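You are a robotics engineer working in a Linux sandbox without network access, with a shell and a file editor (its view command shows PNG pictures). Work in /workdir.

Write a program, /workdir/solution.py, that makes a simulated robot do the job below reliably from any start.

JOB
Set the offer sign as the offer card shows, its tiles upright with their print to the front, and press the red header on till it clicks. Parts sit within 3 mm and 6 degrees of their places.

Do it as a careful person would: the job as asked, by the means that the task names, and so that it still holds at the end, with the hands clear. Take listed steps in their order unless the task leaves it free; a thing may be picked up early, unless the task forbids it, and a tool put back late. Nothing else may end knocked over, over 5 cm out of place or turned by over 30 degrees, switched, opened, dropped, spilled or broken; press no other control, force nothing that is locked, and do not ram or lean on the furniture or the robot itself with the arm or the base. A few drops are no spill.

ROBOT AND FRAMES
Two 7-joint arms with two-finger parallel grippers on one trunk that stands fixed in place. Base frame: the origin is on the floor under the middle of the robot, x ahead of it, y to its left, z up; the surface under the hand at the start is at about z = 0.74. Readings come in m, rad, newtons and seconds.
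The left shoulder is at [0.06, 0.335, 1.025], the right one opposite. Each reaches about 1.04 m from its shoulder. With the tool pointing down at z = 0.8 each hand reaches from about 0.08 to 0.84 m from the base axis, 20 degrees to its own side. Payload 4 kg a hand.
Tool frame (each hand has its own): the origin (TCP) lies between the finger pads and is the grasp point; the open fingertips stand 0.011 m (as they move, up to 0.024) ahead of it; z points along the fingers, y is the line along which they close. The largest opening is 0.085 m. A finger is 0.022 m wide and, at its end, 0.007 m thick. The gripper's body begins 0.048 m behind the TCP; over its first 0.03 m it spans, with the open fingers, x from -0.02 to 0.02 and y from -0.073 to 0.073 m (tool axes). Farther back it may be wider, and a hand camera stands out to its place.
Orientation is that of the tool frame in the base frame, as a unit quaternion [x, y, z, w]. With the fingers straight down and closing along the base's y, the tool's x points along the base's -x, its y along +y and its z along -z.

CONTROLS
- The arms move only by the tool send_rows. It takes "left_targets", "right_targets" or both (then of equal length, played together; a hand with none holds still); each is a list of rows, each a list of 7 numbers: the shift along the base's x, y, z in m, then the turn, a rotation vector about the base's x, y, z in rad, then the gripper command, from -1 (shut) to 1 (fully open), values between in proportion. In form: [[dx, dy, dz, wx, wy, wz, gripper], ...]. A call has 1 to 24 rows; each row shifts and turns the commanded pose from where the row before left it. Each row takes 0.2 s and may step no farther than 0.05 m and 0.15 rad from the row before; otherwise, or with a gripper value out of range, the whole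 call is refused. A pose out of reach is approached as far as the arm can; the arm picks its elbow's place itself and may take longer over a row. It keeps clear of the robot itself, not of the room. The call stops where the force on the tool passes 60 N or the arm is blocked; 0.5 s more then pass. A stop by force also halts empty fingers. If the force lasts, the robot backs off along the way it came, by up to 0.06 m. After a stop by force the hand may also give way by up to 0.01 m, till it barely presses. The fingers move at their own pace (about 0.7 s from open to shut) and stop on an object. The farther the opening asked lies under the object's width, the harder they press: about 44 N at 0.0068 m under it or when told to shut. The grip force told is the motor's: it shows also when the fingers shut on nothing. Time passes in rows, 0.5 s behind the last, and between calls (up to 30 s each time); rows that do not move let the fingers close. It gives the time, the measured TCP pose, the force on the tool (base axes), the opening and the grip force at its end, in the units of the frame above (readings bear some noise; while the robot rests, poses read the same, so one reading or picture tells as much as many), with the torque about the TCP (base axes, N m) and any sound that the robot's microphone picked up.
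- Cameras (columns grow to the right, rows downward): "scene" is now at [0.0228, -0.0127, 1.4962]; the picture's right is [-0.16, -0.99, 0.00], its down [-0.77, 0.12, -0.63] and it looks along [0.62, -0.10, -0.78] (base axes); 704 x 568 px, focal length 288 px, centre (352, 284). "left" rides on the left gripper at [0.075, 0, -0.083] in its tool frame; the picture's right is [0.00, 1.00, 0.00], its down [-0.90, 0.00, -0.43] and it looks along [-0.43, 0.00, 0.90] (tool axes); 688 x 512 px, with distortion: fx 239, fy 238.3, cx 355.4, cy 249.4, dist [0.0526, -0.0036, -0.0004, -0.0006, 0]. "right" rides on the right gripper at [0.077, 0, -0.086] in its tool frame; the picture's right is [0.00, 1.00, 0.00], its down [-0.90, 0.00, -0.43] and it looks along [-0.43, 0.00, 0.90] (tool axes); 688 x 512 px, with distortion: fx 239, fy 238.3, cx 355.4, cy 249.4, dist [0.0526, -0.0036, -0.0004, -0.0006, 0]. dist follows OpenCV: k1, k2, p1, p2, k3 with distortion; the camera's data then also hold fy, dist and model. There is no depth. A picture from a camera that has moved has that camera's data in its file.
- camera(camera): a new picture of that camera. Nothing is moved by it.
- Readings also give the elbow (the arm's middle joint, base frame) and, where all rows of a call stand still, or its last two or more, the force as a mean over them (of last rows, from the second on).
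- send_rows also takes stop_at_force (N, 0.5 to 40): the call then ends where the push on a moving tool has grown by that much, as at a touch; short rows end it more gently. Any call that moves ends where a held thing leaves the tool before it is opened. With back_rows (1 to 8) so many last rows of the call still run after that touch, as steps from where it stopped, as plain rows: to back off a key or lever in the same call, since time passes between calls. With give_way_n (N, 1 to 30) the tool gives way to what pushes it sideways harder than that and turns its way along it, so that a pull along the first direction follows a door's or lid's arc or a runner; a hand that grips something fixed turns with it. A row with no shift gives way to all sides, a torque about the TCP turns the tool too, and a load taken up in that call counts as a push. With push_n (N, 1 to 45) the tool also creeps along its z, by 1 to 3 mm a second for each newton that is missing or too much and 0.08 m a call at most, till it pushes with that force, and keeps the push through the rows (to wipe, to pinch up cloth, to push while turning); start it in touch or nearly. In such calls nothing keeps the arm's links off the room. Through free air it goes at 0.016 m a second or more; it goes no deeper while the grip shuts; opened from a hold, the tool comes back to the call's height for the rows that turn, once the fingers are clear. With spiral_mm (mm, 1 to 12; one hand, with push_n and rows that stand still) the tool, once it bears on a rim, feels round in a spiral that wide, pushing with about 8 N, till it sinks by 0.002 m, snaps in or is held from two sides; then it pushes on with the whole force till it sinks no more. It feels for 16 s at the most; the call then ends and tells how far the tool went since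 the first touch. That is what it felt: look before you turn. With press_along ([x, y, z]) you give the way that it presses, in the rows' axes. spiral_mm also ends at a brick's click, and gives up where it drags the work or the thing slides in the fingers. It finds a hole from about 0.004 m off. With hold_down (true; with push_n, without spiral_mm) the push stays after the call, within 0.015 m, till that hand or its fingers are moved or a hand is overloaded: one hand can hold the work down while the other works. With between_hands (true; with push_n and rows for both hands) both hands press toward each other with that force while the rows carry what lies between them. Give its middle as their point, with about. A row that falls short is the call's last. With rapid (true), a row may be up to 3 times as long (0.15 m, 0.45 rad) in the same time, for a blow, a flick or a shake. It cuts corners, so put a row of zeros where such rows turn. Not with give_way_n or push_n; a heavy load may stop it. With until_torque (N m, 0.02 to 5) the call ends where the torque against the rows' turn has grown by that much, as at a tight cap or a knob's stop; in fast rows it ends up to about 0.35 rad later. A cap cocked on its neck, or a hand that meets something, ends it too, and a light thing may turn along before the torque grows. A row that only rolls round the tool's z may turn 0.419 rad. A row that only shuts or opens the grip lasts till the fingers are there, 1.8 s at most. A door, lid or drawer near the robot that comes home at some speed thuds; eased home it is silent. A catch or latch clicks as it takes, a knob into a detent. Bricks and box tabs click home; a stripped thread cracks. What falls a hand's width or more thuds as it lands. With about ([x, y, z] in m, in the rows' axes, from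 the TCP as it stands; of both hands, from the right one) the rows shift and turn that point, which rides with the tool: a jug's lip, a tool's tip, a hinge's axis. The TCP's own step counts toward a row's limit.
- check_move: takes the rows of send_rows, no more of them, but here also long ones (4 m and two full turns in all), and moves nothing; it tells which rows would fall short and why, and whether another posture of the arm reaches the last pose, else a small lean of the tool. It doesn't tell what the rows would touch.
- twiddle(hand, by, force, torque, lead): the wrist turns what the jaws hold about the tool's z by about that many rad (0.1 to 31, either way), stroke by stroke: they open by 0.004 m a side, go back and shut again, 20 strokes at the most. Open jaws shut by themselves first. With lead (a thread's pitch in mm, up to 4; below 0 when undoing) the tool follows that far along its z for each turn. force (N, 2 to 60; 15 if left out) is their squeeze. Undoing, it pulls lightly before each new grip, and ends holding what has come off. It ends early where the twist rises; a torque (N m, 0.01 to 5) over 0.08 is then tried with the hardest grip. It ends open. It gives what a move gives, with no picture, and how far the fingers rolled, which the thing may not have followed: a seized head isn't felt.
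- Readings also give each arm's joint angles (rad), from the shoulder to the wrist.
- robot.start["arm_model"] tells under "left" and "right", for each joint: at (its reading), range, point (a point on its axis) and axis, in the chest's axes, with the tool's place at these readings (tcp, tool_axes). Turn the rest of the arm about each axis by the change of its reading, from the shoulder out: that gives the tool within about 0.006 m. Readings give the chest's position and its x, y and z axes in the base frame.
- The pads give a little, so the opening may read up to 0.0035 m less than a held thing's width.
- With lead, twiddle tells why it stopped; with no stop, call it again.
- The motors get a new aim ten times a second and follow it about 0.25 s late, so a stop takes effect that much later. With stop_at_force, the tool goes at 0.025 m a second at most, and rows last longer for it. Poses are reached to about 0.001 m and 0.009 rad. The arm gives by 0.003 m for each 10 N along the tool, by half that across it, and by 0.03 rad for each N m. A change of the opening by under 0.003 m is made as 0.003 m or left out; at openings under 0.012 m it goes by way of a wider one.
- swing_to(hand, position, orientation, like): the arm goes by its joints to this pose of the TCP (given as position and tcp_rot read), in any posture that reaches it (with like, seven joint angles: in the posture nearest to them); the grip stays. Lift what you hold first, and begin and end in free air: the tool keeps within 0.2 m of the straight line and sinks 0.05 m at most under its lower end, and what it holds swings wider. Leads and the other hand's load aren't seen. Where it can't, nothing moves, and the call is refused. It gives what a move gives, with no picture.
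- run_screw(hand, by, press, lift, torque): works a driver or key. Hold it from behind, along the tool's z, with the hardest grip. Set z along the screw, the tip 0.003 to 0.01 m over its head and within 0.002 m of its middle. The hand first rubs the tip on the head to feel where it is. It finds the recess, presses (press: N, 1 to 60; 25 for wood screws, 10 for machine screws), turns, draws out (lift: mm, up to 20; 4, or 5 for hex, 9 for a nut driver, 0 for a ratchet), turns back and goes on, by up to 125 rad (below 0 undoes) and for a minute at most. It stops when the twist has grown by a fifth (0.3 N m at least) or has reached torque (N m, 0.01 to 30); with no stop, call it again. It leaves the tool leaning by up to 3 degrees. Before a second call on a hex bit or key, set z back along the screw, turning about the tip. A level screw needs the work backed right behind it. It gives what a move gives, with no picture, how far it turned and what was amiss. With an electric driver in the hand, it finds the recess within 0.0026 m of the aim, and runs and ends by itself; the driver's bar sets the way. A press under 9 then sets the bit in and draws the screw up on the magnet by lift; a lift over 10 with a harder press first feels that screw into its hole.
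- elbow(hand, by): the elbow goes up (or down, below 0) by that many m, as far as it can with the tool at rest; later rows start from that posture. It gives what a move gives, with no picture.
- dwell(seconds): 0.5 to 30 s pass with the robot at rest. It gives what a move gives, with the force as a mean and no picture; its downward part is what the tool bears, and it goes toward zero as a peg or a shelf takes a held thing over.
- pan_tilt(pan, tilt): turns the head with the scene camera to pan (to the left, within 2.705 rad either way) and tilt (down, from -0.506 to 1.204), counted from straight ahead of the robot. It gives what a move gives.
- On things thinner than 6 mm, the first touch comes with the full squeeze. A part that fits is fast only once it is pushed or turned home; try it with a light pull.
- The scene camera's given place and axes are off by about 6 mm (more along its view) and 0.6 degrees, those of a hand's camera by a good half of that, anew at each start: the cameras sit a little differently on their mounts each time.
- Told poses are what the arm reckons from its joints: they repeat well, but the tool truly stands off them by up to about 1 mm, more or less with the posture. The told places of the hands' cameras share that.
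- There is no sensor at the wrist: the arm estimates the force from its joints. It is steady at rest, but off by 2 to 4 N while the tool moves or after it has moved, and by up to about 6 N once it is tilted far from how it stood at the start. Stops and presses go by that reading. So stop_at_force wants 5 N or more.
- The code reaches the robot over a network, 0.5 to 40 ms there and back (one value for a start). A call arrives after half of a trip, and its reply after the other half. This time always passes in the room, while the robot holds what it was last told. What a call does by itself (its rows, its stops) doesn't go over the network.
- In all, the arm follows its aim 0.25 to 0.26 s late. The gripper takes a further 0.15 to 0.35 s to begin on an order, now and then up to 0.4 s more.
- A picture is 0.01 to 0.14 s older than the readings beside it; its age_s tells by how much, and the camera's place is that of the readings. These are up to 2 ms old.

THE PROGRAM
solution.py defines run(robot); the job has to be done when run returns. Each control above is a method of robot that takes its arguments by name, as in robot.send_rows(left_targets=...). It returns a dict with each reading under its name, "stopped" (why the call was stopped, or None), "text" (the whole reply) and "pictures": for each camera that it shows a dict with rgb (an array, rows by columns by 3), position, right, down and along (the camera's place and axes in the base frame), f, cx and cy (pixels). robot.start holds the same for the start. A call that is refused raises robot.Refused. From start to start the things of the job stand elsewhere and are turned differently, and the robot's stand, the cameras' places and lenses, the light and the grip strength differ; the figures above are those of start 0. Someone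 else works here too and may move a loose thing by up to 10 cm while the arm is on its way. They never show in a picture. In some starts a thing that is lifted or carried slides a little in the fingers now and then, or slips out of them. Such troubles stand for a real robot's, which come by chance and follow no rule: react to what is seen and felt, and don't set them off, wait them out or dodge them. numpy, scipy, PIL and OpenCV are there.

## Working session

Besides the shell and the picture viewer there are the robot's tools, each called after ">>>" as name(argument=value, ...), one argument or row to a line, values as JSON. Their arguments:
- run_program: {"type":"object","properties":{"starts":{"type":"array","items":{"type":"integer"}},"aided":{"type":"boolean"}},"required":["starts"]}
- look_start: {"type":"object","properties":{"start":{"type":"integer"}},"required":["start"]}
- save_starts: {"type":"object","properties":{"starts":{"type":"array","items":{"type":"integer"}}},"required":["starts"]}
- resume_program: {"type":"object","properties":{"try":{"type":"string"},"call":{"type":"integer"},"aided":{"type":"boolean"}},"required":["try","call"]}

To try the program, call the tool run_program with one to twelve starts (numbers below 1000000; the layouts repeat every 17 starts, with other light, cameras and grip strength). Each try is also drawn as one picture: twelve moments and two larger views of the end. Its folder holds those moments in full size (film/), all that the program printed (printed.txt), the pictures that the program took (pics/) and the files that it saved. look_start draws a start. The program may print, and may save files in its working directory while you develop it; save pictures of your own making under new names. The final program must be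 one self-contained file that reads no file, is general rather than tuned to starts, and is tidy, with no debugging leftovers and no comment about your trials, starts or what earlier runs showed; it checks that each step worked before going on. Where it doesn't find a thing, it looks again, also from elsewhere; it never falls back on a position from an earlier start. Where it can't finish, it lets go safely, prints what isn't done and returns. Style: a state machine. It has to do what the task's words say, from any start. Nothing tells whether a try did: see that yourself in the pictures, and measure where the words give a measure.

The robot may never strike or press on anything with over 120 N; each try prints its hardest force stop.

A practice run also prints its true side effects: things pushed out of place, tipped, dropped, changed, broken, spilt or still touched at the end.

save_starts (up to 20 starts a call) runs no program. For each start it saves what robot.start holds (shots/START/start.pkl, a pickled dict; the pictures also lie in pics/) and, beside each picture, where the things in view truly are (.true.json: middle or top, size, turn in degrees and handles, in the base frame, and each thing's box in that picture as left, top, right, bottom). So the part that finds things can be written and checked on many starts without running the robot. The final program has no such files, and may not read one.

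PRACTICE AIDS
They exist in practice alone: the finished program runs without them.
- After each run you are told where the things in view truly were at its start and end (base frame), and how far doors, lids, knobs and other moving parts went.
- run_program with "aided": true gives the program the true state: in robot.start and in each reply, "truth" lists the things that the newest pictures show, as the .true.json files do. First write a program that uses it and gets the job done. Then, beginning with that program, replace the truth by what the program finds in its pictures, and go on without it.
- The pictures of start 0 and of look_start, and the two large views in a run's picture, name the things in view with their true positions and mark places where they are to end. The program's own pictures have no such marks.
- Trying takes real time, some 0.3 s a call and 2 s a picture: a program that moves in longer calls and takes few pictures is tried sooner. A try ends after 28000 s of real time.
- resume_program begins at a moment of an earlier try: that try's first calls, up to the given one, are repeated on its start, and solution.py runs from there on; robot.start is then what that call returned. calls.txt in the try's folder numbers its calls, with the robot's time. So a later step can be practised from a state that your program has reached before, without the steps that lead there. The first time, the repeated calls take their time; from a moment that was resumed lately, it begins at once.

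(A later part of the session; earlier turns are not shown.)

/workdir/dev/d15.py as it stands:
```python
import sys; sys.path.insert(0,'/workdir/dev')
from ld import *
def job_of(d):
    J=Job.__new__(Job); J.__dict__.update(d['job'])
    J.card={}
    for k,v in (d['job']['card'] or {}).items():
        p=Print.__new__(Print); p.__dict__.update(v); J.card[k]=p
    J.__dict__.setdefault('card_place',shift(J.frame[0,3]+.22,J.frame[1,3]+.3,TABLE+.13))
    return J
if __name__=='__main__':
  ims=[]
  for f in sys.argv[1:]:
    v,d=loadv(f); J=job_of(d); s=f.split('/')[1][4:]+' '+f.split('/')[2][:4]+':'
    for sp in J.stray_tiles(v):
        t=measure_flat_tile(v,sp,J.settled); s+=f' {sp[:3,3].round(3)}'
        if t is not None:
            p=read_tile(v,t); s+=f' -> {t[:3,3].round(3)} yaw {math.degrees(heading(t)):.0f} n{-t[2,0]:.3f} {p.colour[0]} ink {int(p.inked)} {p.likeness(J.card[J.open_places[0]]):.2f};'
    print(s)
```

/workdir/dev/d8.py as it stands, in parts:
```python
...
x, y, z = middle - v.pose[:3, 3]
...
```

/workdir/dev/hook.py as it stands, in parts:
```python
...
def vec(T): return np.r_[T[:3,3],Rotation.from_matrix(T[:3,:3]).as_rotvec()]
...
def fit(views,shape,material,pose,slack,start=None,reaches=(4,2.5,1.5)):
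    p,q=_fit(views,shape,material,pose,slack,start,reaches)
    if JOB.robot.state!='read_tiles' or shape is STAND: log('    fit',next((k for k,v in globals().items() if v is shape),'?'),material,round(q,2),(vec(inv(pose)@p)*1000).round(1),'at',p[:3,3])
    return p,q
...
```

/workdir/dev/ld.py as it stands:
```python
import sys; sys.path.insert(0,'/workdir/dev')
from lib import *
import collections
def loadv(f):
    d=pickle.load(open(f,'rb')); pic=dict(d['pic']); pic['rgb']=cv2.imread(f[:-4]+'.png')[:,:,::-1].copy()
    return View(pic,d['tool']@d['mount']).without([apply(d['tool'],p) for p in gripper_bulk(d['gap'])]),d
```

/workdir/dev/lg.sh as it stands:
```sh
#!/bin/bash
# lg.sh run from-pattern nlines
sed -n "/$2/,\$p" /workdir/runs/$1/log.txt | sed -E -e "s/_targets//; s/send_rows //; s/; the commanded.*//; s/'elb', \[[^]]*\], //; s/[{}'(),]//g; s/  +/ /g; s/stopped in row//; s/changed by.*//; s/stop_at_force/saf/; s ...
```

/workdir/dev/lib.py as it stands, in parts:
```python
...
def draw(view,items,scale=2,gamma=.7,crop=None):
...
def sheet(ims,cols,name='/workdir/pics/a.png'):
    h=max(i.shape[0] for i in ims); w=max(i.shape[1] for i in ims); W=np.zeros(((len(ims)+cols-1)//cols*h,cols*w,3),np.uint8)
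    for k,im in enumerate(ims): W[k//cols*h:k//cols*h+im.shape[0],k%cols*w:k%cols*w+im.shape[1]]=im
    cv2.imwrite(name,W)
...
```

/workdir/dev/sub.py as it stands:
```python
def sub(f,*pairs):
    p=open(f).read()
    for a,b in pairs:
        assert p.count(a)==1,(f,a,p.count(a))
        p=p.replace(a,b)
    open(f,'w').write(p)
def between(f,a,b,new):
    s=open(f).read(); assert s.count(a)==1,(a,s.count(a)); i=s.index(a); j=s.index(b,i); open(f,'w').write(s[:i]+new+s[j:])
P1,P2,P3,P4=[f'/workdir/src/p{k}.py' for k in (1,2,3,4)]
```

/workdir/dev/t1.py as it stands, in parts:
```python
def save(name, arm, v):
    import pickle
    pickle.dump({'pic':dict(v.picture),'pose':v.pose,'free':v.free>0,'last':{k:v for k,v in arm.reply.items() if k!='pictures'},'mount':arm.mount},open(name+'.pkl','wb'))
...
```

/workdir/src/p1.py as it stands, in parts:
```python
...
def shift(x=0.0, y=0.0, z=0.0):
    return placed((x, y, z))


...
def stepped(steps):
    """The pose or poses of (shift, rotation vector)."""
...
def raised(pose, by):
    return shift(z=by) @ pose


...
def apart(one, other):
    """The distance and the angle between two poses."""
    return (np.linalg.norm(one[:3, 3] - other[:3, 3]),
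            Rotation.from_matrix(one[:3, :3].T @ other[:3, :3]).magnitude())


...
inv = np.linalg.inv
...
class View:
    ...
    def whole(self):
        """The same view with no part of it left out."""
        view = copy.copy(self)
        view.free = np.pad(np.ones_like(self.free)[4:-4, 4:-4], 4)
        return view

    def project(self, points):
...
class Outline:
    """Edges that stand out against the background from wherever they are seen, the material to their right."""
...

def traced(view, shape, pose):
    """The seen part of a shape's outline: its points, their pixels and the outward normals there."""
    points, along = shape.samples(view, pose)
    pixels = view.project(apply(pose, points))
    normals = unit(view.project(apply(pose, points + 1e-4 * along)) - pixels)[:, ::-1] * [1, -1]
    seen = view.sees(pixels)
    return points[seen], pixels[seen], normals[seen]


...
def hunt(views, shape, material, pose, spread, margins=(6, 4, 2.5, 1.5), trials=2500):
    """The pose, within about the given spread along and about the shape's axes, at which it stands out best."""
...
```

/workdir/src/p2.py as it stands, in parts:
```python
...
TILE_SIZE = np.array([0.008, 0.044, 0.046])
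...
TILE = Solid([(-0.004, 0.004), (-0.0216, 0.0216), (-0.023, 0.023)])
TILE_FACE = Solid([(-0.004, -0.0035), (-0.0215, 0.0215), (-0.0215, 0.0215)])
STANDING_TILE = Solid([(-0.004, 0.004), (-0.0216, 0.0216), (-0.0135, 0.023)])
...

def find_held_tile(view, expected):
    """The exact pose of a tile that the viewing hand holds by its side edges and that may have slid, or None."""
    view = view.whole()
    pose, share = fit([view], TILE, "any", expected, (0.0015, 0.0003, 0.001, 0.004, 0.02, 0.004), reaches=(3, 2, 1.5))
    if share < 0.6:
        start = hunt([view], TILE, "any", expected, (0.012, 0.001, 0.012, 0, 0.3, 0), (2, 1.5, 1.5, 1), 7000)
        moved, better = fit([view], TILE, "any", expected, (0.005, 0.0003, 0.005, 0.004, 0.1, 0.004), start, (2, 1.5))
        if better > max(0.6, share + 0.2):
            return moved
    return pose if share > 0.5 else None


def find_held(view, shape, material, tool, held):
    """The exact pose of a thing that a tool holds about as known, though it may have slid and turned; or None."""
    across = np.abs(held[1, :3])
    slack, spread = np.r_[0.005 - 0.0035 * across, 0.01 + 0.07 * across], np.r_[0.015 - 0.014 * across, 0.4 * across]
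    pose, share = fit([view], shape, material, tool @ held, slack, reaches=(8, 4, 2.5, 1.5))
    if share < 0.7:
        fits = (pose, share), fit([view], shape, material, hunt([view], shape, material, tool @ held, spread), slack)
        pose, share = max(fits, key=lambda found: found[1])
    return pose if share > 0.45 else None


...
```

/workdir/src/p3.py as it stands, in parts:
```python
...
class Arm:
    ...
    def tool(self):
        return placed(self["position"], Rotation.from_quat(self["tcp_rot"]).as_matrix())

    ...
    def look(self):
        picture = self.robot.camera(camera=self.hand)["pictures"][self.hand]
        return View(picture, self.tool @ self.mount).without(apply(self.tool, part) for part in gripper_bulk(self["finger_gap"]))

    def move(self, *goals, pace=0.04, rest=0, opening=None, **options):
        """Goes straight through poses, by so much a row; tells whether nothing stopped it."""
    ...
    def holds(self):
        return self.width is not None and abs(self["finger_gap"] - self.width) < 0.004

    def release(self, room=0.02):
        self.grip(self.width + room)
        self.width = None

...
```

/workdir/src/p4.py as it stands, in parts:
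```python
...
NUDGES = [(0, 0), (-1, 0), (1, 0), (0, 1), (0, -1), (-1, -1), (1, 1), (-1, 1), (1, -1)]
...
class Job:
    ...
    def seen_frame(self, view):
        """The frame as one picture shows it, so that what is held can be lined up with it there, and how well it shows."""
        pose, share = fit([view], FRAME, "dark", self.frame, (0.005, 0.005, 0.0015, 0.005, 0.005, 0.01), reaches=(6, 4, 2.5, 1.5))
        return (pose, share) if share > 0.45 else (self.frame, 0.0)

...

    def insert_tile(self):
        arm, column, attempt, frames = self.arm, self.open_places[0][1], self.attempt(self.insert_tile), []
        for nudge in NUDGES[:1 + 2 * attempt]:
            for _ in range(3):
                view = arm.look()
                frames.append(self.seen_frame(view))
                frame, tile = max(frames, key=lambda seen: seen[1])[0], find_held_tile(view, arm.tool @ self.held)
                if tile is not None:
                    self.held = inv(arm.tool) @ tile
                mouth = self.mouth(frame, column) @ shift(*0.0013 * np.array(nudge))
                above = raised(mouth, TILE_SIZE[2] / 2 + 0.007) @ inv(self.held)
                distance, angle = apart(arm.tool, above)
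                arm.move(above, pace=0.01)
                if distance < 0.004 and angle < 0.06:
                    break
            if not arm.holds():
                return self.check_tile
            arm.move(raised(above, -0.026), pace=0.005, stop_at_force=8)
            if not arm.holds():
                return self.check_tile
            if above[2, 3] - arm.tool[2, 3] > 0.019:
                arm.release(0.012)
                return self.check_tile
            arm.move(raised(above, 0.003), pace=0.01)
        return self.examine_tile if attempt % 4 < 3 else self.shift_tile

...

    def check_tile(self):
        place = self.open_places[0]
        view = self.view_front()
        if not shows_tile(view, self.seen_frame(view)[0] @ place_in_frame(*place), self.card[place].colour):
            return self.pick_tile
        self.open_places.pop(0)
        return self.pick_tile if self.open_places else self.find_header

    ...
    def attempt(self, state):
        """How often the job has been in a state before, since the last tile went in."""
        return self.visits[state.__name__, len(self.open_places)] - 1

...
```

View /workdir/pics/a.png

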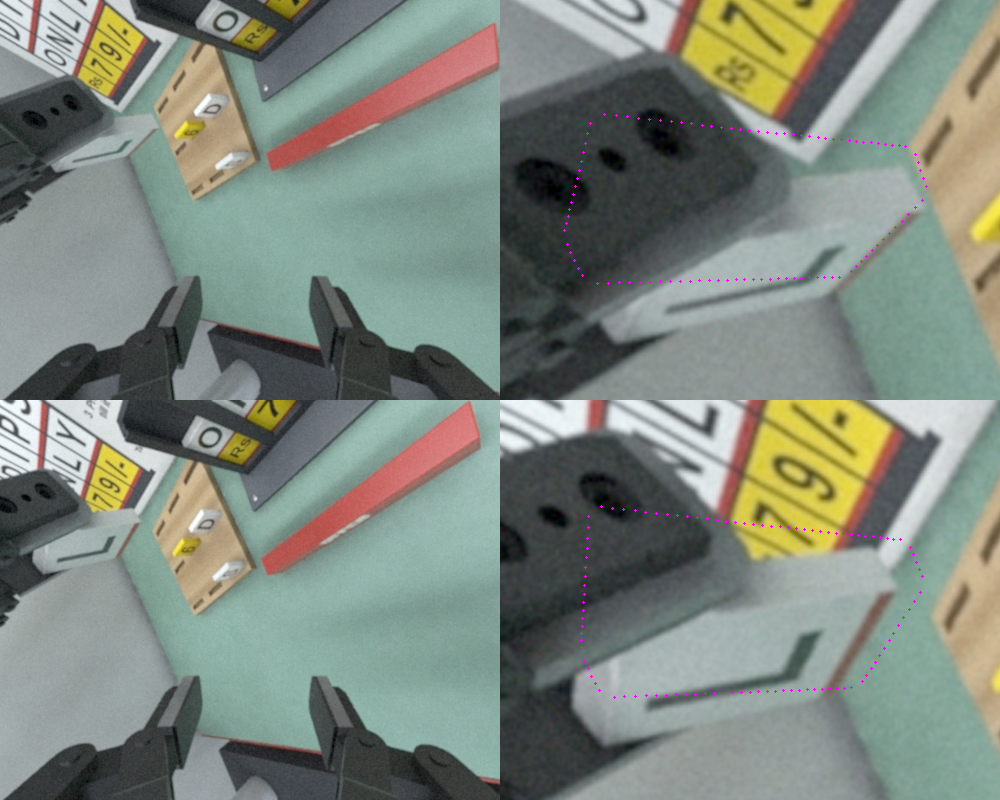

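```bash
cd /workdir && dev/lg.sh 027_start42 "STATE insert_tile" 75; cat > dev/d29.py <<'E'
import sys; sys.path.insert(0,'/workdir/dev')
from d15 import *
ims=[]
for f in sys.argv[1:]:
    v,d=loadv(f); J=job_of(d); e=d['tool']@J.held
    print(vec(J.held), vec(e))
    ims+=[draw(v.whole(),[(TILE,e)],3,.7,(500,400))]
sheet(ims,2)
E
python3 dev/d29.py runs/027_start42/v303*.pkl runs/027_start42/v305*.pkl runs/027_start42/v319*.pkl runs/027_start42/v399*.pkl
```

```text
STATE insert_tile after call 302 t 0 open 6
 #303 look v303_insert_tile_l
 fit FRAME dark 0.81 [ 0. -0.3 -0.6 -0.1 -1.4 -2.2] at [ 0.6692 -0.0605 0.7394]
 fit TILE any 0.68 [-0. -0.1 -0.7 -0.2 23.1 -1.3] at [ 0.6679 -0.0855 0.9524]
 #304 left: 1 t 493.0 l [0.6631 -0.0858 0.9699] F [0.6 0.7 -0.8] gap 0.0439 [0.5 1.1 -0.9] 
 #305 look v305_insert_tile_l
 fit FRAME dark 0.81 [ 0. -0.8 -0.4 0.2 -1.6 -1.8] at [ 0.6692 -0.061 0.7396]
 fit TILE any 0.69 [-0.1 -0.1 -0.3 0.1 -0.9 -0.9] at [ 0.6675 -0.0861 0.9427]
 #306 left: 1 t 493.9 l [0.6631 -0.0859 0.9704] F [0.4 0.7 -0.4] gap 0.0439 [0.5 1.1 -0.9] 
 #307 left: 6 saf: 8 t 495.8 l [0.6652 -0.0861 0.9551] F [2.4 -0.7 0.7] gap 0.0439 [0.5 1.0 -0.9]  6  the force on the tool 
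 #308 left: 2 t 496.7 l [0.6612 -0.0866 0.9736] F [0.0 -0.1 -0.7] gap 0.0439 [0.5 1.1 -0.9] 
STATE examine_tile after call 308 t 496.7 open 6
 #309 left: 5 t 498.4 l [0.5427 -0.01 1.0276] F [0.2 -0.1 -1.1] gap 0.0439 [0.5 1.0 -1.0] 
 #310 swing_to t 501.9 r [0.4231 -0.2126 1.0588] F [1.0 0.7 1.5] gap 0.0556 [-0.6 1.0 0.1] 
 #311 right: 2 t 502.8 r [0.4231 -0.2129 1.0588] F [1.0 0.8 1.5] gap 0.0556 [-0.6 1.0 0.1] 
 #312 right: 4 t 504.2 r [0.4414 -0.085 0.9981] F [0.1 2.2 1.5] gap 0.0556 [-0.5 0.5 -0.2] 
 #313 look v313_examine_tile_r
 #314 right: 4 t 505.6 r [0.4224 -0.2125 1.059] F [0.2 1.4 1.6] gap 0.0556 [-0.6 1.0 0.1] 
 #315 swing_to t 509.1 r [0.4498 -0.4007 1.0799] F [0.2 1.0 1.4] gap 0.0556 [-0.0 0.9 0.3] 
 #316 right: 2 t 510.0 r [0.4499 -0.4002 1.0798] F [0.3 1.0 1.6] gap 0.0556 [-0.0 0.9 0.3] 
 fit TILE any 0.36 [ -0.8 -0.1 2.1 -1. -61.2 1.3] at [ 0.5463 -0.0102 1.0026]
 fit TILE any 0.41 [ 0.6 1.7 -0.9 -1.2 13.2 -3.5] at [ 0.5424 -0.0075 1.0001]
STATE carry_tile after call 316 t 510.0 open 6
 #317 left: 5 t 511.6 l [0.5626 -0.0856 0.9807] F [1.6 -0.3 -1.0] gap 0.0439 [0.5 1.0 -1.1] 
 #318 left: 4 t 513.0 l [0.662 -0.0846 0.9798] F [-0.5 0.4 0.0] gap 0.0439 [0.5 1.1 -0.9] 
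STATE insert_tile after call 318 t 513.0 open 6
 #319 look v319_insert_tile_l
 fit FRAME dark 0.82 [ 0.2 -0.3 -0.2 0.9 -2.3 -2.8] at [ 0.6693 -0.0604 0.7398]
 fit TILE any 0.7 [-0.1 -0.1 -0.6 0.7 -2.7 -0.4] at [ 0.6664 -0.0849 0.952 ]
 #320 left: 1 t 514.1 l [0.662 -0.0863 0.9724] F [-0.6 -0.8 -0.1] gap 0.0439 [0.5 1.1 -0.9] 
 #321 look v321_insert_tile_l
 fit FRAME dark 0.81 [-0.9 -1.1 0. 1.3 2.4 -1. ] at [ 0.6682 -0.0613 0.74 ]
 fit TILE any 0.69 [-0.1 -0.1 -0.4 0.7 -1.4 -0.4] at [ 0.6662 -0.0867 0.9443]
 #322 left: 1 t 515.0 l [0.662 -0.0858 0.9722] F [0.0 -0.9 -1.4] gap 0.0439 [0.5 1.1 -0.9] 
 #323 left: 6 saf: 8 t 516.7 l [0.6649 -0.0855 0.9561] F [3.3 -0.9 -0.5] gap 0.0439 [0.5 1.0 -0.9]  6  the force on the tool 
 #324 left: 2 t 517.6 l [0.661 -0.0855 0.9757] F [1.5 0.2 -0.8] gap 0.0439 [0.4 1.1 -0.9] 
 #325 look v325_insert_tile_l
 fit FRAME dark 0.83 [ 0.2 -0.8 -0.8 -3.6 -0.2 -2.1] at [ 0.6693 -0.061 0.7392]
 fit TILE any 0.71 [ 0.1 -0.1 -0.2 0.3 -8.9 -0.8] at [ 0.6653 -0.0859 0.9474]
 #326 left: 1 t 518.5 l [0.6598 -0.0856 0.9733] F [0.8 -0.7 -0.4] gap 0.0439 [0.4 1.1 -0.9] 
 #327 look v327_insert_tile_l
 fit FRAME dark 0.82 [-0.1 -1.3 0.4 -0.4 -0.8 -2.7] at [ 0.6691 -0.0615 0.7404]
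 fit TILE any 0.71 [-0. -0. -0.1 0.1 -0.7 -0.7] at [ 0.6638 -0.086 0.9448]
 #328 left: 1 t 519.3 l [0.6598 -0.0857 0.9731] F [0.7 -0.7 -0.7] gap 0.0439 [0.4 1.1 -0.9] 
 #329 left: 6 saf: 8 t 520.9 l [0.6608 -0.0859 0.9643] F [-0.3 0.0 -0.1] gap 0.0439 [0.4 1.1 -0.9]  6  the force on the tool 
 #330 left: 2 t 521.8 l [0.6632 -0.085 0.9749] F [-0.6 0.3 -0.4] gap 0.0439 [0.4 1.1 -0.9] 
 #331 look v331_insert_tile_l
 fit FRAME dark 0.81 [ 0.2 -0.7 0.1 0.2 -1.3 -3.1] at [ 0.6694 -0.0608 0.7401]
 fit TILE any 0.71 [-0. 0. -0.2 0.1 -0.3 -1. ] at [ 0.6674 -0.0854 0.9463]
 #332 left: 1 t 522.7 l [0.6658 -0.085 0.9723] F [0.7 -0.5 -1.3] gap 0.0439 [0.4 1.1 -0.9] 
 #333 left: 6 saf: 8 t 524.6 l [0.6653 -0.0856 0.955] F [1.5 -0.2 1.3] gap 0.0439 [0.4 1.0 -0.9]  6  the force on the tool 
 #334 left: 3 t 525.7 l [0.6665 -0.0849 0.9753] F [-0.6 -0.9 -1.2] gap 0.0439 [0.4 1.1 -0.9] 
STATE examine_tile after call 334 t 525.7 open 6
 #335 left: 5 t 527.4 l [0.5451 -0.009 1.0285] F [0.3 0.1 -1.3] gap 0.0439 [0.4 1.0 -1.0] 
 #336 swing_to t 530.3 r [0.4061 -0.2055 1.0592] F [0.3 2.3 1.8] gap 0.0556 [-0.8 1.0 0.1] 
 #337 right: 2 t 531.2 r [0.4062 -0.2057 1.0591] F [0.3 2.2 2.0] gap 0.0556 [-0.8 1.0 0.1] 
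 #338 right: 4 t 532.5 r [0.4308 -0.0797 0.9976] F [0.9 0.8 2.7] gap 0.0556 [-1.2 0.8 0.2] 
 #339 look v339_examine_tile_r
 #340 right: 4 t 533.9 r [0.4063 -0.2056 1.0584] F [1.0 1.2 2.4] gap 0.0556 [-0.8 1.0 0.1] 
 #341 swing_to t 536.7 r [0.45 -0.4002 1.0799] F [0.3 -1.2 2.4] gap 0.0556 [-0.0 0.9 0.2] 
 #342 right: 2 t 537.6 r [0.4499 -0.4001 1.0799] F [0.4 -1.4 2.4] gap 0.0556 [-0.0 0.9 0.2] 
 fit TILE any 0.43 [ 2. 2. 1. -2.1 -87.6 -0.9] at [ 0.5511 -0.0075 1.0008]
 fit TILE any 0.52 [ 1.4 2.1 -1.6 -3.3 -0.1 -8.1] at [ 0.5453 -0.0068 1.004 ]
STATE carry_tile after call 342 t 537.6 open 6
 #343 left: 5 t 539.4 l [0.5763 -0.0875 0.9781] F [0.7 -0.2 0.5] gap 0.0439 [0.2 1.4 -0.8] 
 #344 left: 4 t 541.1 l [0.6525 -0.0866 0.9762] F [0.2 -0.4 -0.3] gap 0.0439 [0.2 1.8 -0.6] 
STATE recover after call 344 t 541.1 open 6
 #345 left: 2 t 543.3 l [0.6503 -0.0857 0.9896] F [0.1 -0.2 -0.9] gap 0.0439 [0.2 1.8 -0.6] 
 #346 swing_to t 548.2 l [0.4167 -0.0682 0.99] F [0.4 -0.7 0.6] gap 0.0439 [-0.1 1.2 0.8] 
 #347 left: 6 t 549.9 l [0.4163 -0.0682 0.8117] F [-0.3 0.5 0.4] gap 0.0439 [-0.1 0.7 0.8] 
 #348 left: 8 saf: 7 t 552.2 l [0.4174 -0.0689 0.7874] F [-0.1 0.3 1.7] gap 0.0439 [-0.1 0.6 0.9]  8  the force on the tool 
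 #349 left: 1 t 553.4 l [0.4165 -0.0686 0.7876] F [0.1 -0.2 0.5] gap 0.0647 [-0.1 0.6 0.8] 
 #350 left: 2 t 554.3 l [0.4168 -0.0679 0.838] F [0.1 -0.8 0.5] gap 0.0647 [-0.1 0.7 0.8] 
 #351 left: 6 t 556.0 l [0.4169 -0.0678 1.0502] F [0.8 -0.7 -1.3] gap 0.0647 [-0.1 1.3 0.8] 
 #352 swing_to t 562.8 l [0.45 0.28 1.0801] F [1.9 0.3 -0.6] gap 0.0647 [-0.2 0.9 0.1] 
[-0.0079 -0.      0.0254 -3.0611  0.     -0.7067] [ 0.6679 -0.0854  0.953   0.0034 -0.0022  0.0028]
[-0.0082  0.0001  0.026   3.0522  0.0018  0.7419] [ 0.6676 -0.0859  0.943  -0.0012  0.0044  0.0026]
[-0.0084  0.0002  0.0262  3.0525  0.0033  0.7405] [ 0.6664 -0.0848  0.9526  0.0004  0.0035  0.0041]
[-0.0145  0.      0.021   2.1994  0.0055  2.2392] [ 0.6694 -0.0857  0.9449  0.0047  0.0024  0.0026]
```

View /workdir/pics/a.png

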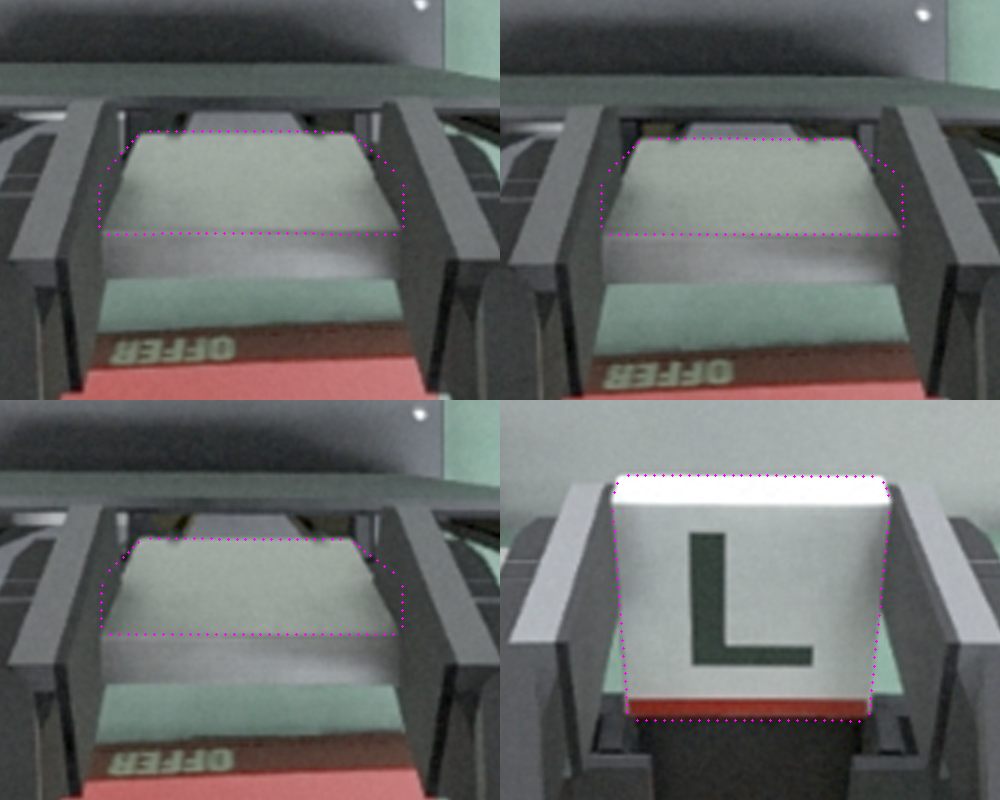

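```bash
cd /workdir && nproc && ls runs/*/v*insert_tile*.pkl | wc -l && ls runs/023_start42/*.pkl | head -30 && python3 - <<'E'
import pickle,glob
for f in sorted(glob.glob('runs/023_start42/v*.pkl'))[:3]:
    d=pickle.load(open(f,'rb')); t=d['truth']
    print(f, None if t is None else [x for x in t if 'L' in x.get('name','')][:3])
E
grep -h -A2 "look v.*insert_tile" runs/022_*/log.txt | grep "fit TILE" | awk '{print $4}' | sort -n | uniq -c | tr '\n' ' '
```

```text
2
705
      1 0.32       1 0.47       2 0.48       1 0.49       1 0.5       1 0.51       1 0.52       1 0.53       2 0.55       1 0.57       1 0.58       1 0.59       1 0.6       1 0.62       3 0.65       1 0.66       1 0.67       4 0.68       3 0.69       2 0.7       4 0.71       3 0.72       1 0.73       1 0.74       6 0.75       6 0.76       5 0.77       7 0.78       5 0.79       8 0.8       8 0.81       5 0.82       2 0.83       3 0.84       6 0.85      13 0.86       8 0.87       7 0.88      13 0.89      10 0.9      13 0.91      17 0.92       6 0.93       7 0.94       5 0.95       8 0.96       5 0.97       7 0.99       4 1.0 ls: cannot access 'runs/023_start42/*.pkl': No such file or directory
```

```bash
cd /workdir && cat > dev/d30.py <<'E'
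import sys; sys.path.insert(0,'/workdir/dev')
from d15 import *
class Block(Solid):
    def samples(self, view, pose):
        points, along = Outline.samples(self, view, pose)
        eye = (inv(pose) @ view.pose)[:3, 3]
        inner = (np.isclose(np.abs(points), self.size / 2) & (points * (eye - points) > 0)).sum(1) == 2
        return [np.vstack([outer, part[inner]]) for outer, part in zip(super().samples(view, pose), (points, along))]
B=Block(*TILE.boxes)
def both(view,e):
    view=view.whole()
    p0,s0=fit([view], TILE, "any", e, (0.0015, 0.0003, 0.001, 0.004, 0.02, 0.004), reaches=(3, 2, 1.5))
    p1,s1=fit([view], B, "any", e, (0.0015, 0.0003, 0.001, 0.004, 0.02, 0.004), reaches=(3, 2, 1.5))
    st=hunt([view], B, "any", e, (0.012, 0.001, 0.012, 0, 0.35, 0), (2, 1.5, 1.5, 1), 7000)
    p2,s2=fit([view], B, "any", e, (0.005, 0.0003, 0.005, 0.004, 0.1, 0.004), st, (2, 1.5))
    return (p0,s0),(p1,s1),(p2,s2)
if __name__=='__main__':
  fs=[]
  for r in sorted(glob.glob('runs/0[12]*_start*')):
    if r<'runs/018': continue
    for s in sorted(glob.glob(r+'/s*_insert_tile.pkl')):
        n=int(os.path.basename(s)[1:].split('_')[0]); g=glob.glob(r+f'/v{n+1:03d}_insert_tile*.pkl'); fs+=g
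  out=[]
  for f in fs:
    v,d=loadv(f); J=job_of(d); e=d['tool']@J.held
    R=both(v,e); out.append((f,[(vec(inv(e)@p),s) for p,s in R]))
  pickle.dump(out,open('dev/d30.pkl','wb'))
  a=np.array([[r[1] for r in R] for f,R in out]); print(len(a)); print(np.percentile(a,[0,2,5,10,25,50,75],axis=0).round(2))
  for f,R in out:
    if R[1][1]<0.68 or R[2][1]>R[1][1]+0.06: print(f[5:21],*[f'{s:.2f} {(w[[0,2,4]]*1000).round(0)}' for w,s in R])
E
time python3 dev/d30.py
```

```text
124
[[0.32 0.42 0.49]
 [0.49 0.53 0.54]
 [0.55 0.57 0.6 ]
 [0.68 0.65 0.64]
 [0.78 0.72 0.74]
 [0.87 0.8  0.81]
 [0.92 0.89 0.87]]
019_start1/v074_ 0.73 [ 1. -1.  8.] 0.78 [ 1. -1. 12.] 0.88 [  3.  -6. -98.]
021_start2/v054_ 0.54 [ -1.   1. -16.] 0.58 [-0.  0. -3.] 0.55 [  3.  -3. 175.]
022_start34/v040 0.63 [-0. -0. 11.] 0.64 [-0. -0.  0.] 0.69 [-1. -1. -1.]
022_start34/v060 0.84 [-0. -1.  8.] 0.67 [-1. -1.  4.] 0.75 [ -2.  -9. -18.]
022_start34/v080 0.57 [ -1.   1. -15.] 0.53 [-1.  0.  3.] 0.52 [-0.  1.  4.]
022_start34/v157 0.87 [-0. -1.  3.] 0.71 [ -0.  -2. -12.] 0.87 [ -1.  -8. -16.]
022_start35/v040 0.71 [ 0. -2. 13.] 0.75 [-0. -2. -0.] 0.84 [-1. -5. -6.]
022_start36/v060 0.82 [-0. -1.  6.] 0.68 [-0. -1.  5.] 0.62 [-1. -4. -5.]
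022_start36/v155 0.86 [-0. -2.  3.] 0.64 [-0. -2. -3.] 0.85 [ -1. -11. -20.]
022_start37/v060 0.82 [-0. -1. 12.] 0.59 [-0. -1. 11.] 0.59 [-0. -1.  9.]
022_start37/v100 0.87 [ 0. -1. -3.] 0.78 [ 0. -1. -1.] 0.86 [ -1. -16. -35.]
022_start38/v099 0.71 [ 1. -1. 17.] 0.56 [ 0. -1. -8.] 0.78 [ -2. -15. -26.]
022_start39/v082 0.88 [-0. -1. 10.] 0.68 [-0. -1.  8.] 0.79 [ -3. -13. -26.]
022_start39/v122 0.84 [ 0. -1.  6.] 0.68 [ -0.  -1. -11.] 0.80 [ -0.  -6. -12.]
022_start39/v141 0.90 [ 0. -1.  9.] 0.66 [ 0. -1.  5.] 0.67 [-0. -2.  6.]
022_start39/v179 0.48 [  0.  -0. -24.] 0.80 [ 0. -3.  8.] 0.87 [-0. -6.  1.]
022_start39/v255 0.90 [ 1. -1. -9.] 0.92 [ 1. -2. -8.] 1.00 [   4.   -2. -114.]
022_start40/v060 0.75 [-0. -0. 14.] 0.59 [-0. -1.  9.] 0.62 [-1. -2.  6.]
022_start41/v061 0.67 [ 0. -0.  7.] 0.61 [-0. -0. -8.] 0.62 [-0. -1. -8.]
022_start42/v302 0.72 [ 0. -1. 25.] 0.57 [-0. -1. 24.] 0.95 [  -4.   -2. -153.]
022_start44/v058 0.49 [ -0.  -0. -31.] 0.53 [ 0. -1. -4.] 0.77 [-0. -5.  5.]
022_start44/v076 0.63 [-0. -1.  3.] 0.67 [-0. -1. -3.] 0.66 [-1. -1. -5.]
022_start44/v096 0.90 [-0. -1. -1.] 0.67 [-0. -1. -4.] 0.81 [ -2. -15. -32.]
022_start44/v136 0.32 [  1.  -1. -37.] 0.42 [  0.  -0. -53.] 0.81 [  0.  -9. -38.]
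022_start44/v248 0.94 [-0. -2.  3.] 0.72 [ -0.  -2. -11.] 0.85 [ -1.  -7. -15.]
027_start42/v303 0.68 [-0. -1. 23.] 0.53 [-0. -1. 22.] 0.92 [  -4.   -2. -151.]
027_start42/v319 0.70 [-0. -1. -3.] 0.51 [-0. -1. -4.] 0.71 [  -6.    7. -307.]
real	0m26.357s
user	0m27.937s
sys	0m1.157s
```

```bash
cd /workdir && cat > dev/d31.py <<'E'
import sys; sys.path.insert(0,'/workdir/dev')
from d30 import *
ims=[]
for a in sys.argv[1:]:
    f=glob.glob('runs/'+a+'*.pkl')[0]; v,d=loadv(f); J=job_of(d); e=d['tool']@J.held; R=both(v,e)
    w=v.whole(); c=w.project(e[None,:3,3])[0]
    for p,s in (R[1],R[2]):
        im=draw(w,[(B,p)],2,.7); x,y=(c*2).astype(int); im=im[y-90:y+110,x-125:x+125].copy(); cv2.putText(im,f'{a[4:]} {s:.2f}',(2,12),0,.45,(0,255,255)); ims.append(im)
sheet(ims,4)
E
python3 dev/d31.py 019_start1/v074 022_start39/v255 022_start34/v157 022_start36/v155 022_start38/v099 022_start44/v136 022_start44/v058 022_start42/v302
```

```text
(no output)
```

View /workdir/pics/a.png

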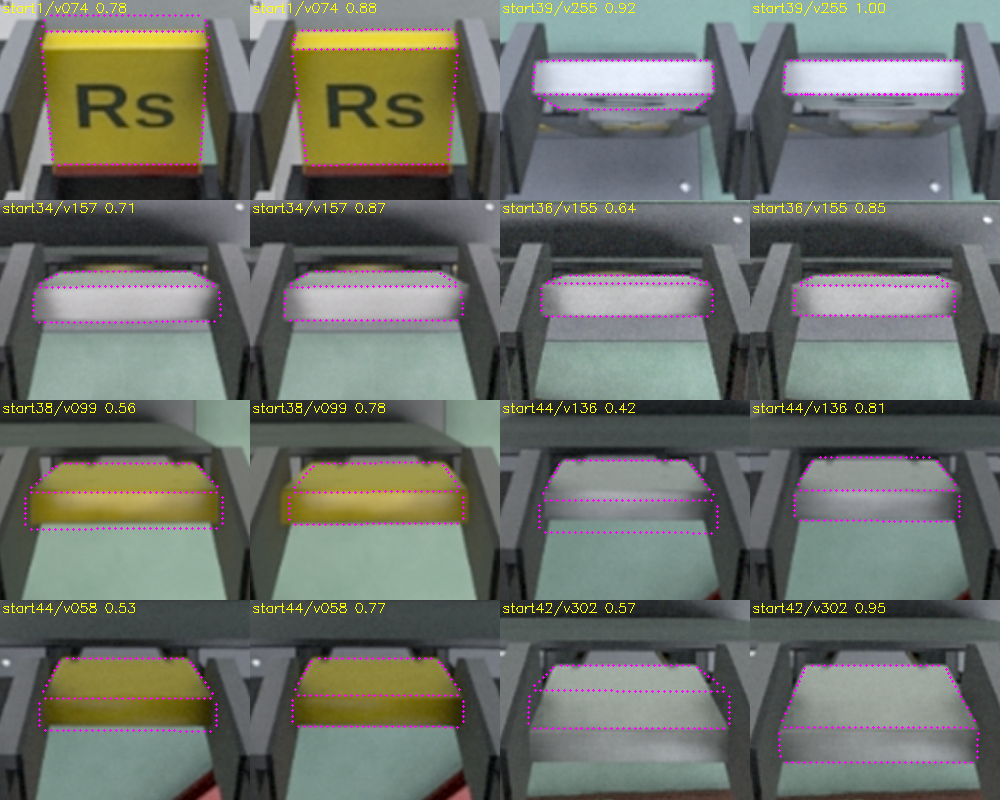

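```bash
cd /workdir && cat > dev/d32.py <<'E'
import sys; sys.path.insert(0,'/workdir/dev')
from d30 import *
SL=(0.0015, 0.0003, 0.001, 0.004, 0.02, 0.004)
def wide(view,e,zs):
    st=hunt([view], B, "any", e, (0.01, 0.001, 0.008, 0, 0.3, 0), (2, 1.5, 1.5, 1), 7000)
    return fit([view], B, "any", e, (0.005, 0.0003, zs, 0.004, 0.1, 0.004), st, (2, 1.5))
out=pickle.load(open('dev/d30.pkl','rb')); rng=np.random.default_rng(1); rows=[]
for f,R in out:
    if 'start42/v30' in f or 'start42/v31' in f: continue
    v,d=loadv(f); J=job_of(d); t=d['tool']@J.held; v=v.whole()
    for k in range(3):
        w=np.array([rng.uniform(-.003,.003),0,rng.uniform(-.002,.004),0,rng.uniform(-.2,.2),0])
        e=t@shift(z=.017)@stepped(w)@shift(z=-.017)
        def err(p):
            q=inv(t)@p; return [(q@shift(z=-.023))[0,3]*1000,q[2,3]*1000,vec(q)[4]*1000]
        p0,s0=fit([v],TILE,'any',e,SL,reaches=(3,2,1.5)); p1,s1=fit([v],B,'any',e,SL,reaches=(3,2,1.5))
        p2,s2=wide(v,e,.005); p3,s3=wide(v,e,.002)
        rows.append(err(e)+[0]+err(p0)+[s0]+err(p1)+[s1]+err(p2)+[s2]+err(p3)+[s3])
a=np.array(rows).reshape(len(rows),5,4); np.save('dev/d32.npy',a)
ok=(abs(a[...,0])<1.5)&(abs(a[...,2])<70)
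print('ok',ok.mean(0))
for k in (3,4):
  for lim,gain in ((.6,.2),(.7,.15),(.75,.1),(.8,.1),(.8,.05),(1,0)):
    use=(a[:,2,3]<lim)&(a[:,k,3]>np.maximum(.7,a[:,2,3]+gain))
    print(k,lim,gain,np.where(use,ok[:,k],ok[:,1]).mean().round(2),np.where(use,ok[:,k],ok[:,2]).mean().round(2),use.mean().round(2),ok[use,k].mean().round(2))
E
time python3 dev/d32.py
```

```text
ok [0.1433 0.292  0.2948 0.7989 0.8099]
3 0.6 0.2 0.63 0.63 0.46 0.93
3 0.7 0.15 0.7 0.69 0.57 0.93
3 0.75 0.1 0.72 0.72 0.63 0.92
3 0.8 0.1 0.74 0.74 0.66 0.9
3 0.8 0.05 0.75 0.75 0.69 0.89
3 1 0 0.76 0.75 0.76 0.89
4 0.6 0.2 0.61 0.61 0.43 0.94
4 0.7 0.15 0.68 0.68 0.53 0.94
4 0.75 0.1 0.71 0.71 0.6 0.93
4 0.8 0.1 0.72 0.72 0.63 0.9
4 0.8 0.05 0.74 0.74 0.66 0.9
4 1 0 0.75 0.75 0.73 0.9
real	2m14.887s
user	2m24.953s
sys	0m5.560s
```

```bash
cd /workdir && cat > dev/e13.py <<'E'
import sys; sys.path.insert(0,'/workdir/dev')
from sub import *
sub(P1,('''def traced(view, shape, pose):''','''class Block(Solid):
    """One box about the origin, with the edges between its seen faces as well as its outline."""

    def samples(self, view, pose):
        points, along = Outline.samples(self, view, pose)
        eye = (inv(pose) @ view.pose)[:3, 3]
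        inner = (np.isclose(np.abs(points), self.size / 2) & (points * (eye - points) > 0)).sum(1) == 2
        return [np.vstack([outer, part[inner]]) for outer, part in zip(super().samples(view, pose), (points, along))]


def traced(view, shape, pose):'''))
sub(P2,('TILE_FACE = ','TILE_EDGES = Block(*TILE.boxes)\nTILE_FACE = '))
between(P2,'def find_held_tile(','def find_held(','''def find_held_tile(view, expected, doubted):
    """The exact pose of a tile that the viewing hand holds by its side edges and that may have slid, or None."""
    view, slack = view.whole(), (0.0015, 0.0003, 0.001, 0.004, 0.02, 0.004)
    share = fit([view], TILE_EDGES, "any", expected, slack, reaches=(3, 2, 1.5))[1]
    if doubted or share < 0.7:
        start = hunt([view], TILE_EDGES, "any", expected, (0.01, 0.001, 0.008, 0, 0.3, 0), (2, 1.5, 1.5, 1), 7000)
        pose, better = fit([view], TILE_EDGES, "any", expected, (0.005, 0.0003, 0.002, 0.004, 0.1, 0.004), start, (2, 1.5))
        if better > max(0.7, share + (0.05 if doubted else 0.18)):
            return pose
    pose, share = fit([view], TILE, "any", expected, slack, reaches=(3, 2, 1.5))
    return pose if share > 0.5 else None


''')
between(P4,'    def insert_tile(self):','    def check_tile(self):','''    def line_up(self, nudge, doubted, frames):
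        """Holds the tile just over its column as pictures show the two; gives the tool's pose there."""
        arm = self.arm
        for _ in range(3):
            view = arm.look()
            frames.append(self.seen_frame(view))
            tile = find_held_tile(view, arm.tool @ self.held, doubted)
            if tile is not None:
                self.held = inv(arm.tool) @ tile
            mouth = self.mouth(max(frames, key=lambda seen: seen[1])[0], self.open_places[0][1])
            above = mouth @ shift(*0.0013 * np.array(nudge), TILE_SIZE[2] / 2 + 0.007) @ inv(self.held)
            distance, angle = apart(arm.tool, above)
            arm.move(above, pace=0.01)
            if distance < 0.004 and angle < 0.06 or not arm.holds():
                break
        return above

    def insert_tile(self):
        """Lowers the tile into its column and lets it drop; one that won't go in is put down and taken afresh."""
        arm, frames = self.arm, []
        for count, nudge in enumerate(NUDGES[:1] + NUDGES[:3 + 2 * self.attempt(self.insert_tile)]):
            above = self.line_up(nudge, count > 0, frames)
            if arm.holds():
                arm.move(raised(above, -0.026), pace=0.005, stop_at_force=8)
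            if not arm.holds():
                return self.check_tile
            if above[2, 3] - arm.tool[2, 3] > 0.019:
                arm.release(0.012)
                return self.check_tile
            arm.move(raised(above, 0.003), pace=0.01)
        return self.shift_tile

''')
E
python3 dev/e13.py; cat dev/d27.py; ls runs/026_start40/*.pkl; dev/lg.sh 026_start40 "STATE" 200 | grep -v fit | tail -22
```

```text
import sys; sys.path.insert(0,'/workdir/dev')
from d15 import *
v,d=loadv('runs/026_start40/'+sorted(os.listdir('runs/026_start40'))[-3][:-4]+'.pkl') if 0 else loadv(sorted(glob.glob('runs/026_start40/v*.pkl'))[-1])
J=job_of(d); J.__dict__.update({k:x for k,x in pickle.load(open('runs/026_start40/s252_drag_tile.pkl','rb'))[1].items() if k in('dropped','header','standing')})
T=J.dropped; print(J.frame[:3,3],J.header is not None and J.header[:3,3])
out=[]
for tilt,yaw,spin in itertools.product((0,25,45),range(-180,180,45),QUARTERS):
    top=(righted(T)@shift(0,0,half_height(T,TILE)))[:3,3]
    tool=shift(*top)@turn('z',math.radians(yaw))@leaning(tilt)@turn('z',spin); tool=tool@shift(*np.sign(tool[2,:2].round(3))*(FINGER_WIDTH/2,.007),-fingertips(0))
    c=J.clearance(raised(tool,.015),0)
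    e=[posture(h,[lifted(tool),tool],np.zeros(7),J.frame[1,3],0)[1] for h in HANDS]
    if c>-.02 and min(e)<1e3: print(tilt,yaw,round(math.degrees(spin)),round(c,4),np.round(e,1))
runs/026_start40/s163_find_dropped_tile.pkl
runs/026_start40/s252_drag_tile.pkl
runs/026_start40/s252_pick_dropped_tile.pkl
runs/026_start40/v167_find_dropped_tile_l.pkl
runs/026_start40/v170_find_dropped_tile_l.pkl
runs/026_start40/v173_find_dropped_tile_l.pkl
runs/026_start40/v176_find_dropped_tile_l.pkl
runs/026_start40/v179_find_dropped_tile_l.pkl
runs/026_start40/v183_find_dropped_tile_l.pkl
runs/026_start40/v187_find_dropped_tile_l.pkl
runs/026_start40/v191_find_dropped_tile_l.pkl
runs/026_start40/v194_find_dropped_tile_l.pkl
runs/026_start40/v200_find_dropped_tile_r.pkl
runs/026_start40/v203_find_dropped_tile_r.pkl
runs/026_start40/v207_find_dropped_tile_r.pkl
runs/026_start40/v211_find_dropped_tile_r.pkl
runs/026_start40/v215_find_dropped_tile_r.pkl
runs/026_start40/v219_find_dropped_tile_r.pkl
runs/026_start40/v223_find_dropped_tile_r.pkl
runs/026_start40/v227_find_dropped_tile_r.pkl
runs/026_start40/v230_find_dropped_tile_r.pkl
runs/026_start40/v236_find_dropped_tile_l.pkl
runs/026_start40/v240_find_dropped_tile_l.pkl
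runs/026_start40/v244_find_dropped_tile_l.pkl
runs/026_start40/v248_find_dropped_tile_l.pkl
runs/026_start40/v252_find_dropped_tile_l.pkl
 #237 left: 2 t 401.7 l [0.5702 0.1401 0.9905] F [2.3 0.6 1.0] gap 0.062 [-0.4 0.9 0.0] 
 #238 swing_to t 404.0 l [0.5803 0.0322 0.9892] F [1.3 1.6 -0.6] gap 0.062 [0.2 1.4 0.2] 
 #239 left: 2 t 404.9 l [0.5811 0.0325 0.9808] F [1.7 1.3 -0.1] gap 0.062 [0.2 1.4 0.2] 
 #240 look v240_find_dropped_tile_l
 #241 left: 2 t 406.0 l [0.5806 0.033 0.9903] F [2.3 1.7 -1.8] gap 0.062 [0.2 1.4 0.2] 
 #242 swing_to t 407.4 l [0.6785 0.1218 0.9898] F [1.1 0.0 1.0] gap 0.062 [0.1 1.3 0.4] 
 #243 left: 2 t 408.4 l [0.6782 0.1216 0.9715] F [0.0 1.4 0.4] gap 0.062 [0.1 1.2 0.4] 
 #244 look v244_find_dropped_tile_l
 #245 left: 2 t 409.4 l [0.6784 0.1216 0.9898] F [0.5 0.0 -0.8] gap 0.062 [0.1 1.3 0.4] 
 #246 swing_to t 411.9 l [0.5443 0.1216 0.9899] F [2.7 0.7 0.5] gap 0.062 [0.2 0.8 0.2] 
 #247 left: 2 t 412.9 l [0.5441 0.1216 0.9656] F [1.6 0.8 0.0] gap 0.062 [0.2 0.7 0.1] 
 #248 look v248_find_dropped_tile_l
 #249 left: 2 t 413.9 l [0.5442 0.1215 0.99] F [2.2 0.8 -2.1] gap 0.062 [0.2 0.8 0.2] 
 #250 swing_to t 416.2 l [0.6405 0.1893 0.9897] F [0.4 -1.5 -0.8] gap 0.062 [-0.3 1.3 -0.0] 
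 #251 left: 2 t 417.1 l [0.6402 0.1891 0.9856] F [1.4 -1.1 -0.6] gap 0.062 [-0.3 1.3 -0.0] 
 #252 look v252_find_dropped_tile_l
 dropped [0.7269 0.0626 0.7483] [ 0.2 -0.02 0.98] True
STATE pick_dropped_tile after call 252 t 417.1 open 6
STATE drag_tile after call 252 t 417.1 open 6
 #253 left: 4 t 420.4 l [0.5598 0.1891 1.049] F [3.2 0.9 1.4] gap 0.062 [-0.3 1.3 -0.1] 
 #254 swing_to t 428.0 l [0.4502 0.381 1.08] F [2.4 1.2 0.1] gap 0.062 [-0.4 0.9 0.6] 
 #255 left: 2 t 428.9 l [0.4502 0.381 1.0799] F [2.3 1.2 0.0] gap 0.062 [-0.4 0.9 0.6] 
```

```bash
cd /workdir && python3 dev/d27.py | head -60; python3 - <<'E'
import cv2,numpy as np
a=cv2.imread('runs/026_start40/v252_find_dropped_tile_l.png'); b=cv2.imread('runs/026_start40/v244_find_dropped_tile_l.png')
cv2.imwrite('pics/a.png',np.hstack([a[:420,100:600],b[:420,100:600]]))
E
```

```text
[0.6677 0.0414 0.74  ] [0.539  0.0224 0.76  ]
25 -90 0 -0.0004 [2.3 inf]
25 -90 90 -0.001 [2.7 inf]
25 -90 180 -0.0013 [2.4 inf]
25 -90 270 -0.01 [2.1 inf]
25 -45 0 -0.002 [0.2 inf]
25 -45 90 -0.0019 [0.7 inf]
25 -45 180 -0.0021 [0.8 inf]
25 -45 270 -0.0021 [0.3 inf]
25 0 0 -0.0014 [0.2 1.4]
25 0 90 -0.002 [0.3 1.8]
25 0 180 -0.0013 [0.8 1.9]
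25 0 270 -0.002 [0.7 1.3]
25 45 0 -0.0021 [2.1 0.8]
25 45 90 -0.0021 [1.9 0.7]
25 45 180 -0.0021 [2.2 1.5]
25 45 270 -0.0019 [2.5 1. ]
45 -90 0 -0.0004 [1.1 inf]
45 -90 90 -0.001 [1.2 inf]
45 -90 180 -0.0013 [ 1. inf]
45 -90 270 -0.01 [0.8 inf]
45 -45 0 -0.0021 [0.7 inf]
45 -45 90 -0.0022 [0.6 inf]
45 -45 180 -0.0021 [0.6 inf]
45 -45 270 -0.002 [0.5 inf]
45 0 0 -0.0021 [0.7 0.5]
45 0 90 -0.002 [0.5 0.7]
45 0 180 -0.0021 [0.7 0.6]
45 0 270 -0.0021 [0.6 0.3]
45 45 0 -0.0021 [0.9 0.7]
45 45 90 -0.0021 [0.7 0.6]
45 45 180 -0.0021 [0.8 0.9]
45 45 270 -0.0019 [1.1 0.7]
45 90 0 -0.0005 [inf  2.]
45 90 90 -0.0011 [inf 1.8]
45 90 180 -0.0017 [inf 2.1]
45 90 270 -0.0006 [inf 2.3]
```

View /workdir/pics/a.png

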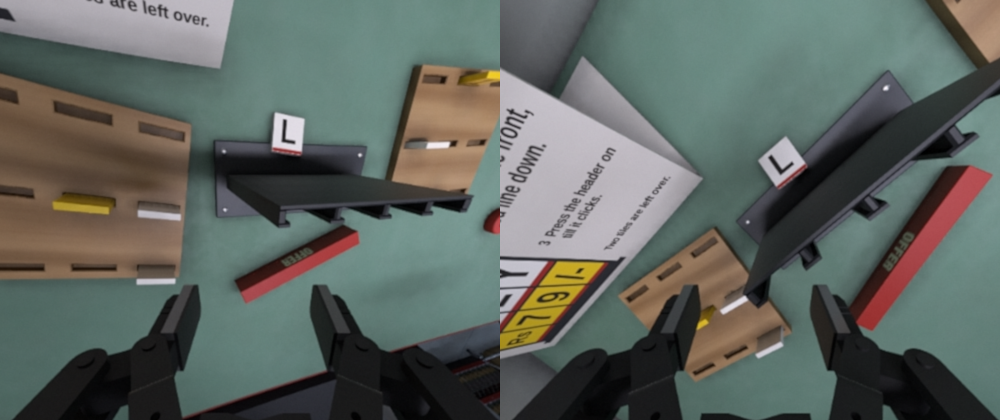

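```bash
cd /workdir && ls runs/027_start42/film | head -20; python3 - <<'E'
import cv2,glob
fs=sorted(glob.glob('runs/027_start42/film/*'))
a=cv2.imread(fs[-3]); print(a.shape)
b=cv2.imread('runs/027_start42/v339_examine_tile_r.png')
import numpy as np
a=cv2.resize(a,None,fx=512/a.shape[0],fy=512/a.shape[0])
cv2.imwrite('pics/a.png',np.hstack([a,b[:,:344]]))
E
```

```text
00_490s.png
01_517s.png
02_517s.png
03_548s.png
04_548s.png
05_579s.png
06_579s.png
07_612s.png
08_612s.png
09_647s.png
10_647s.png
11_666s.png
(400, 640, 3)
```

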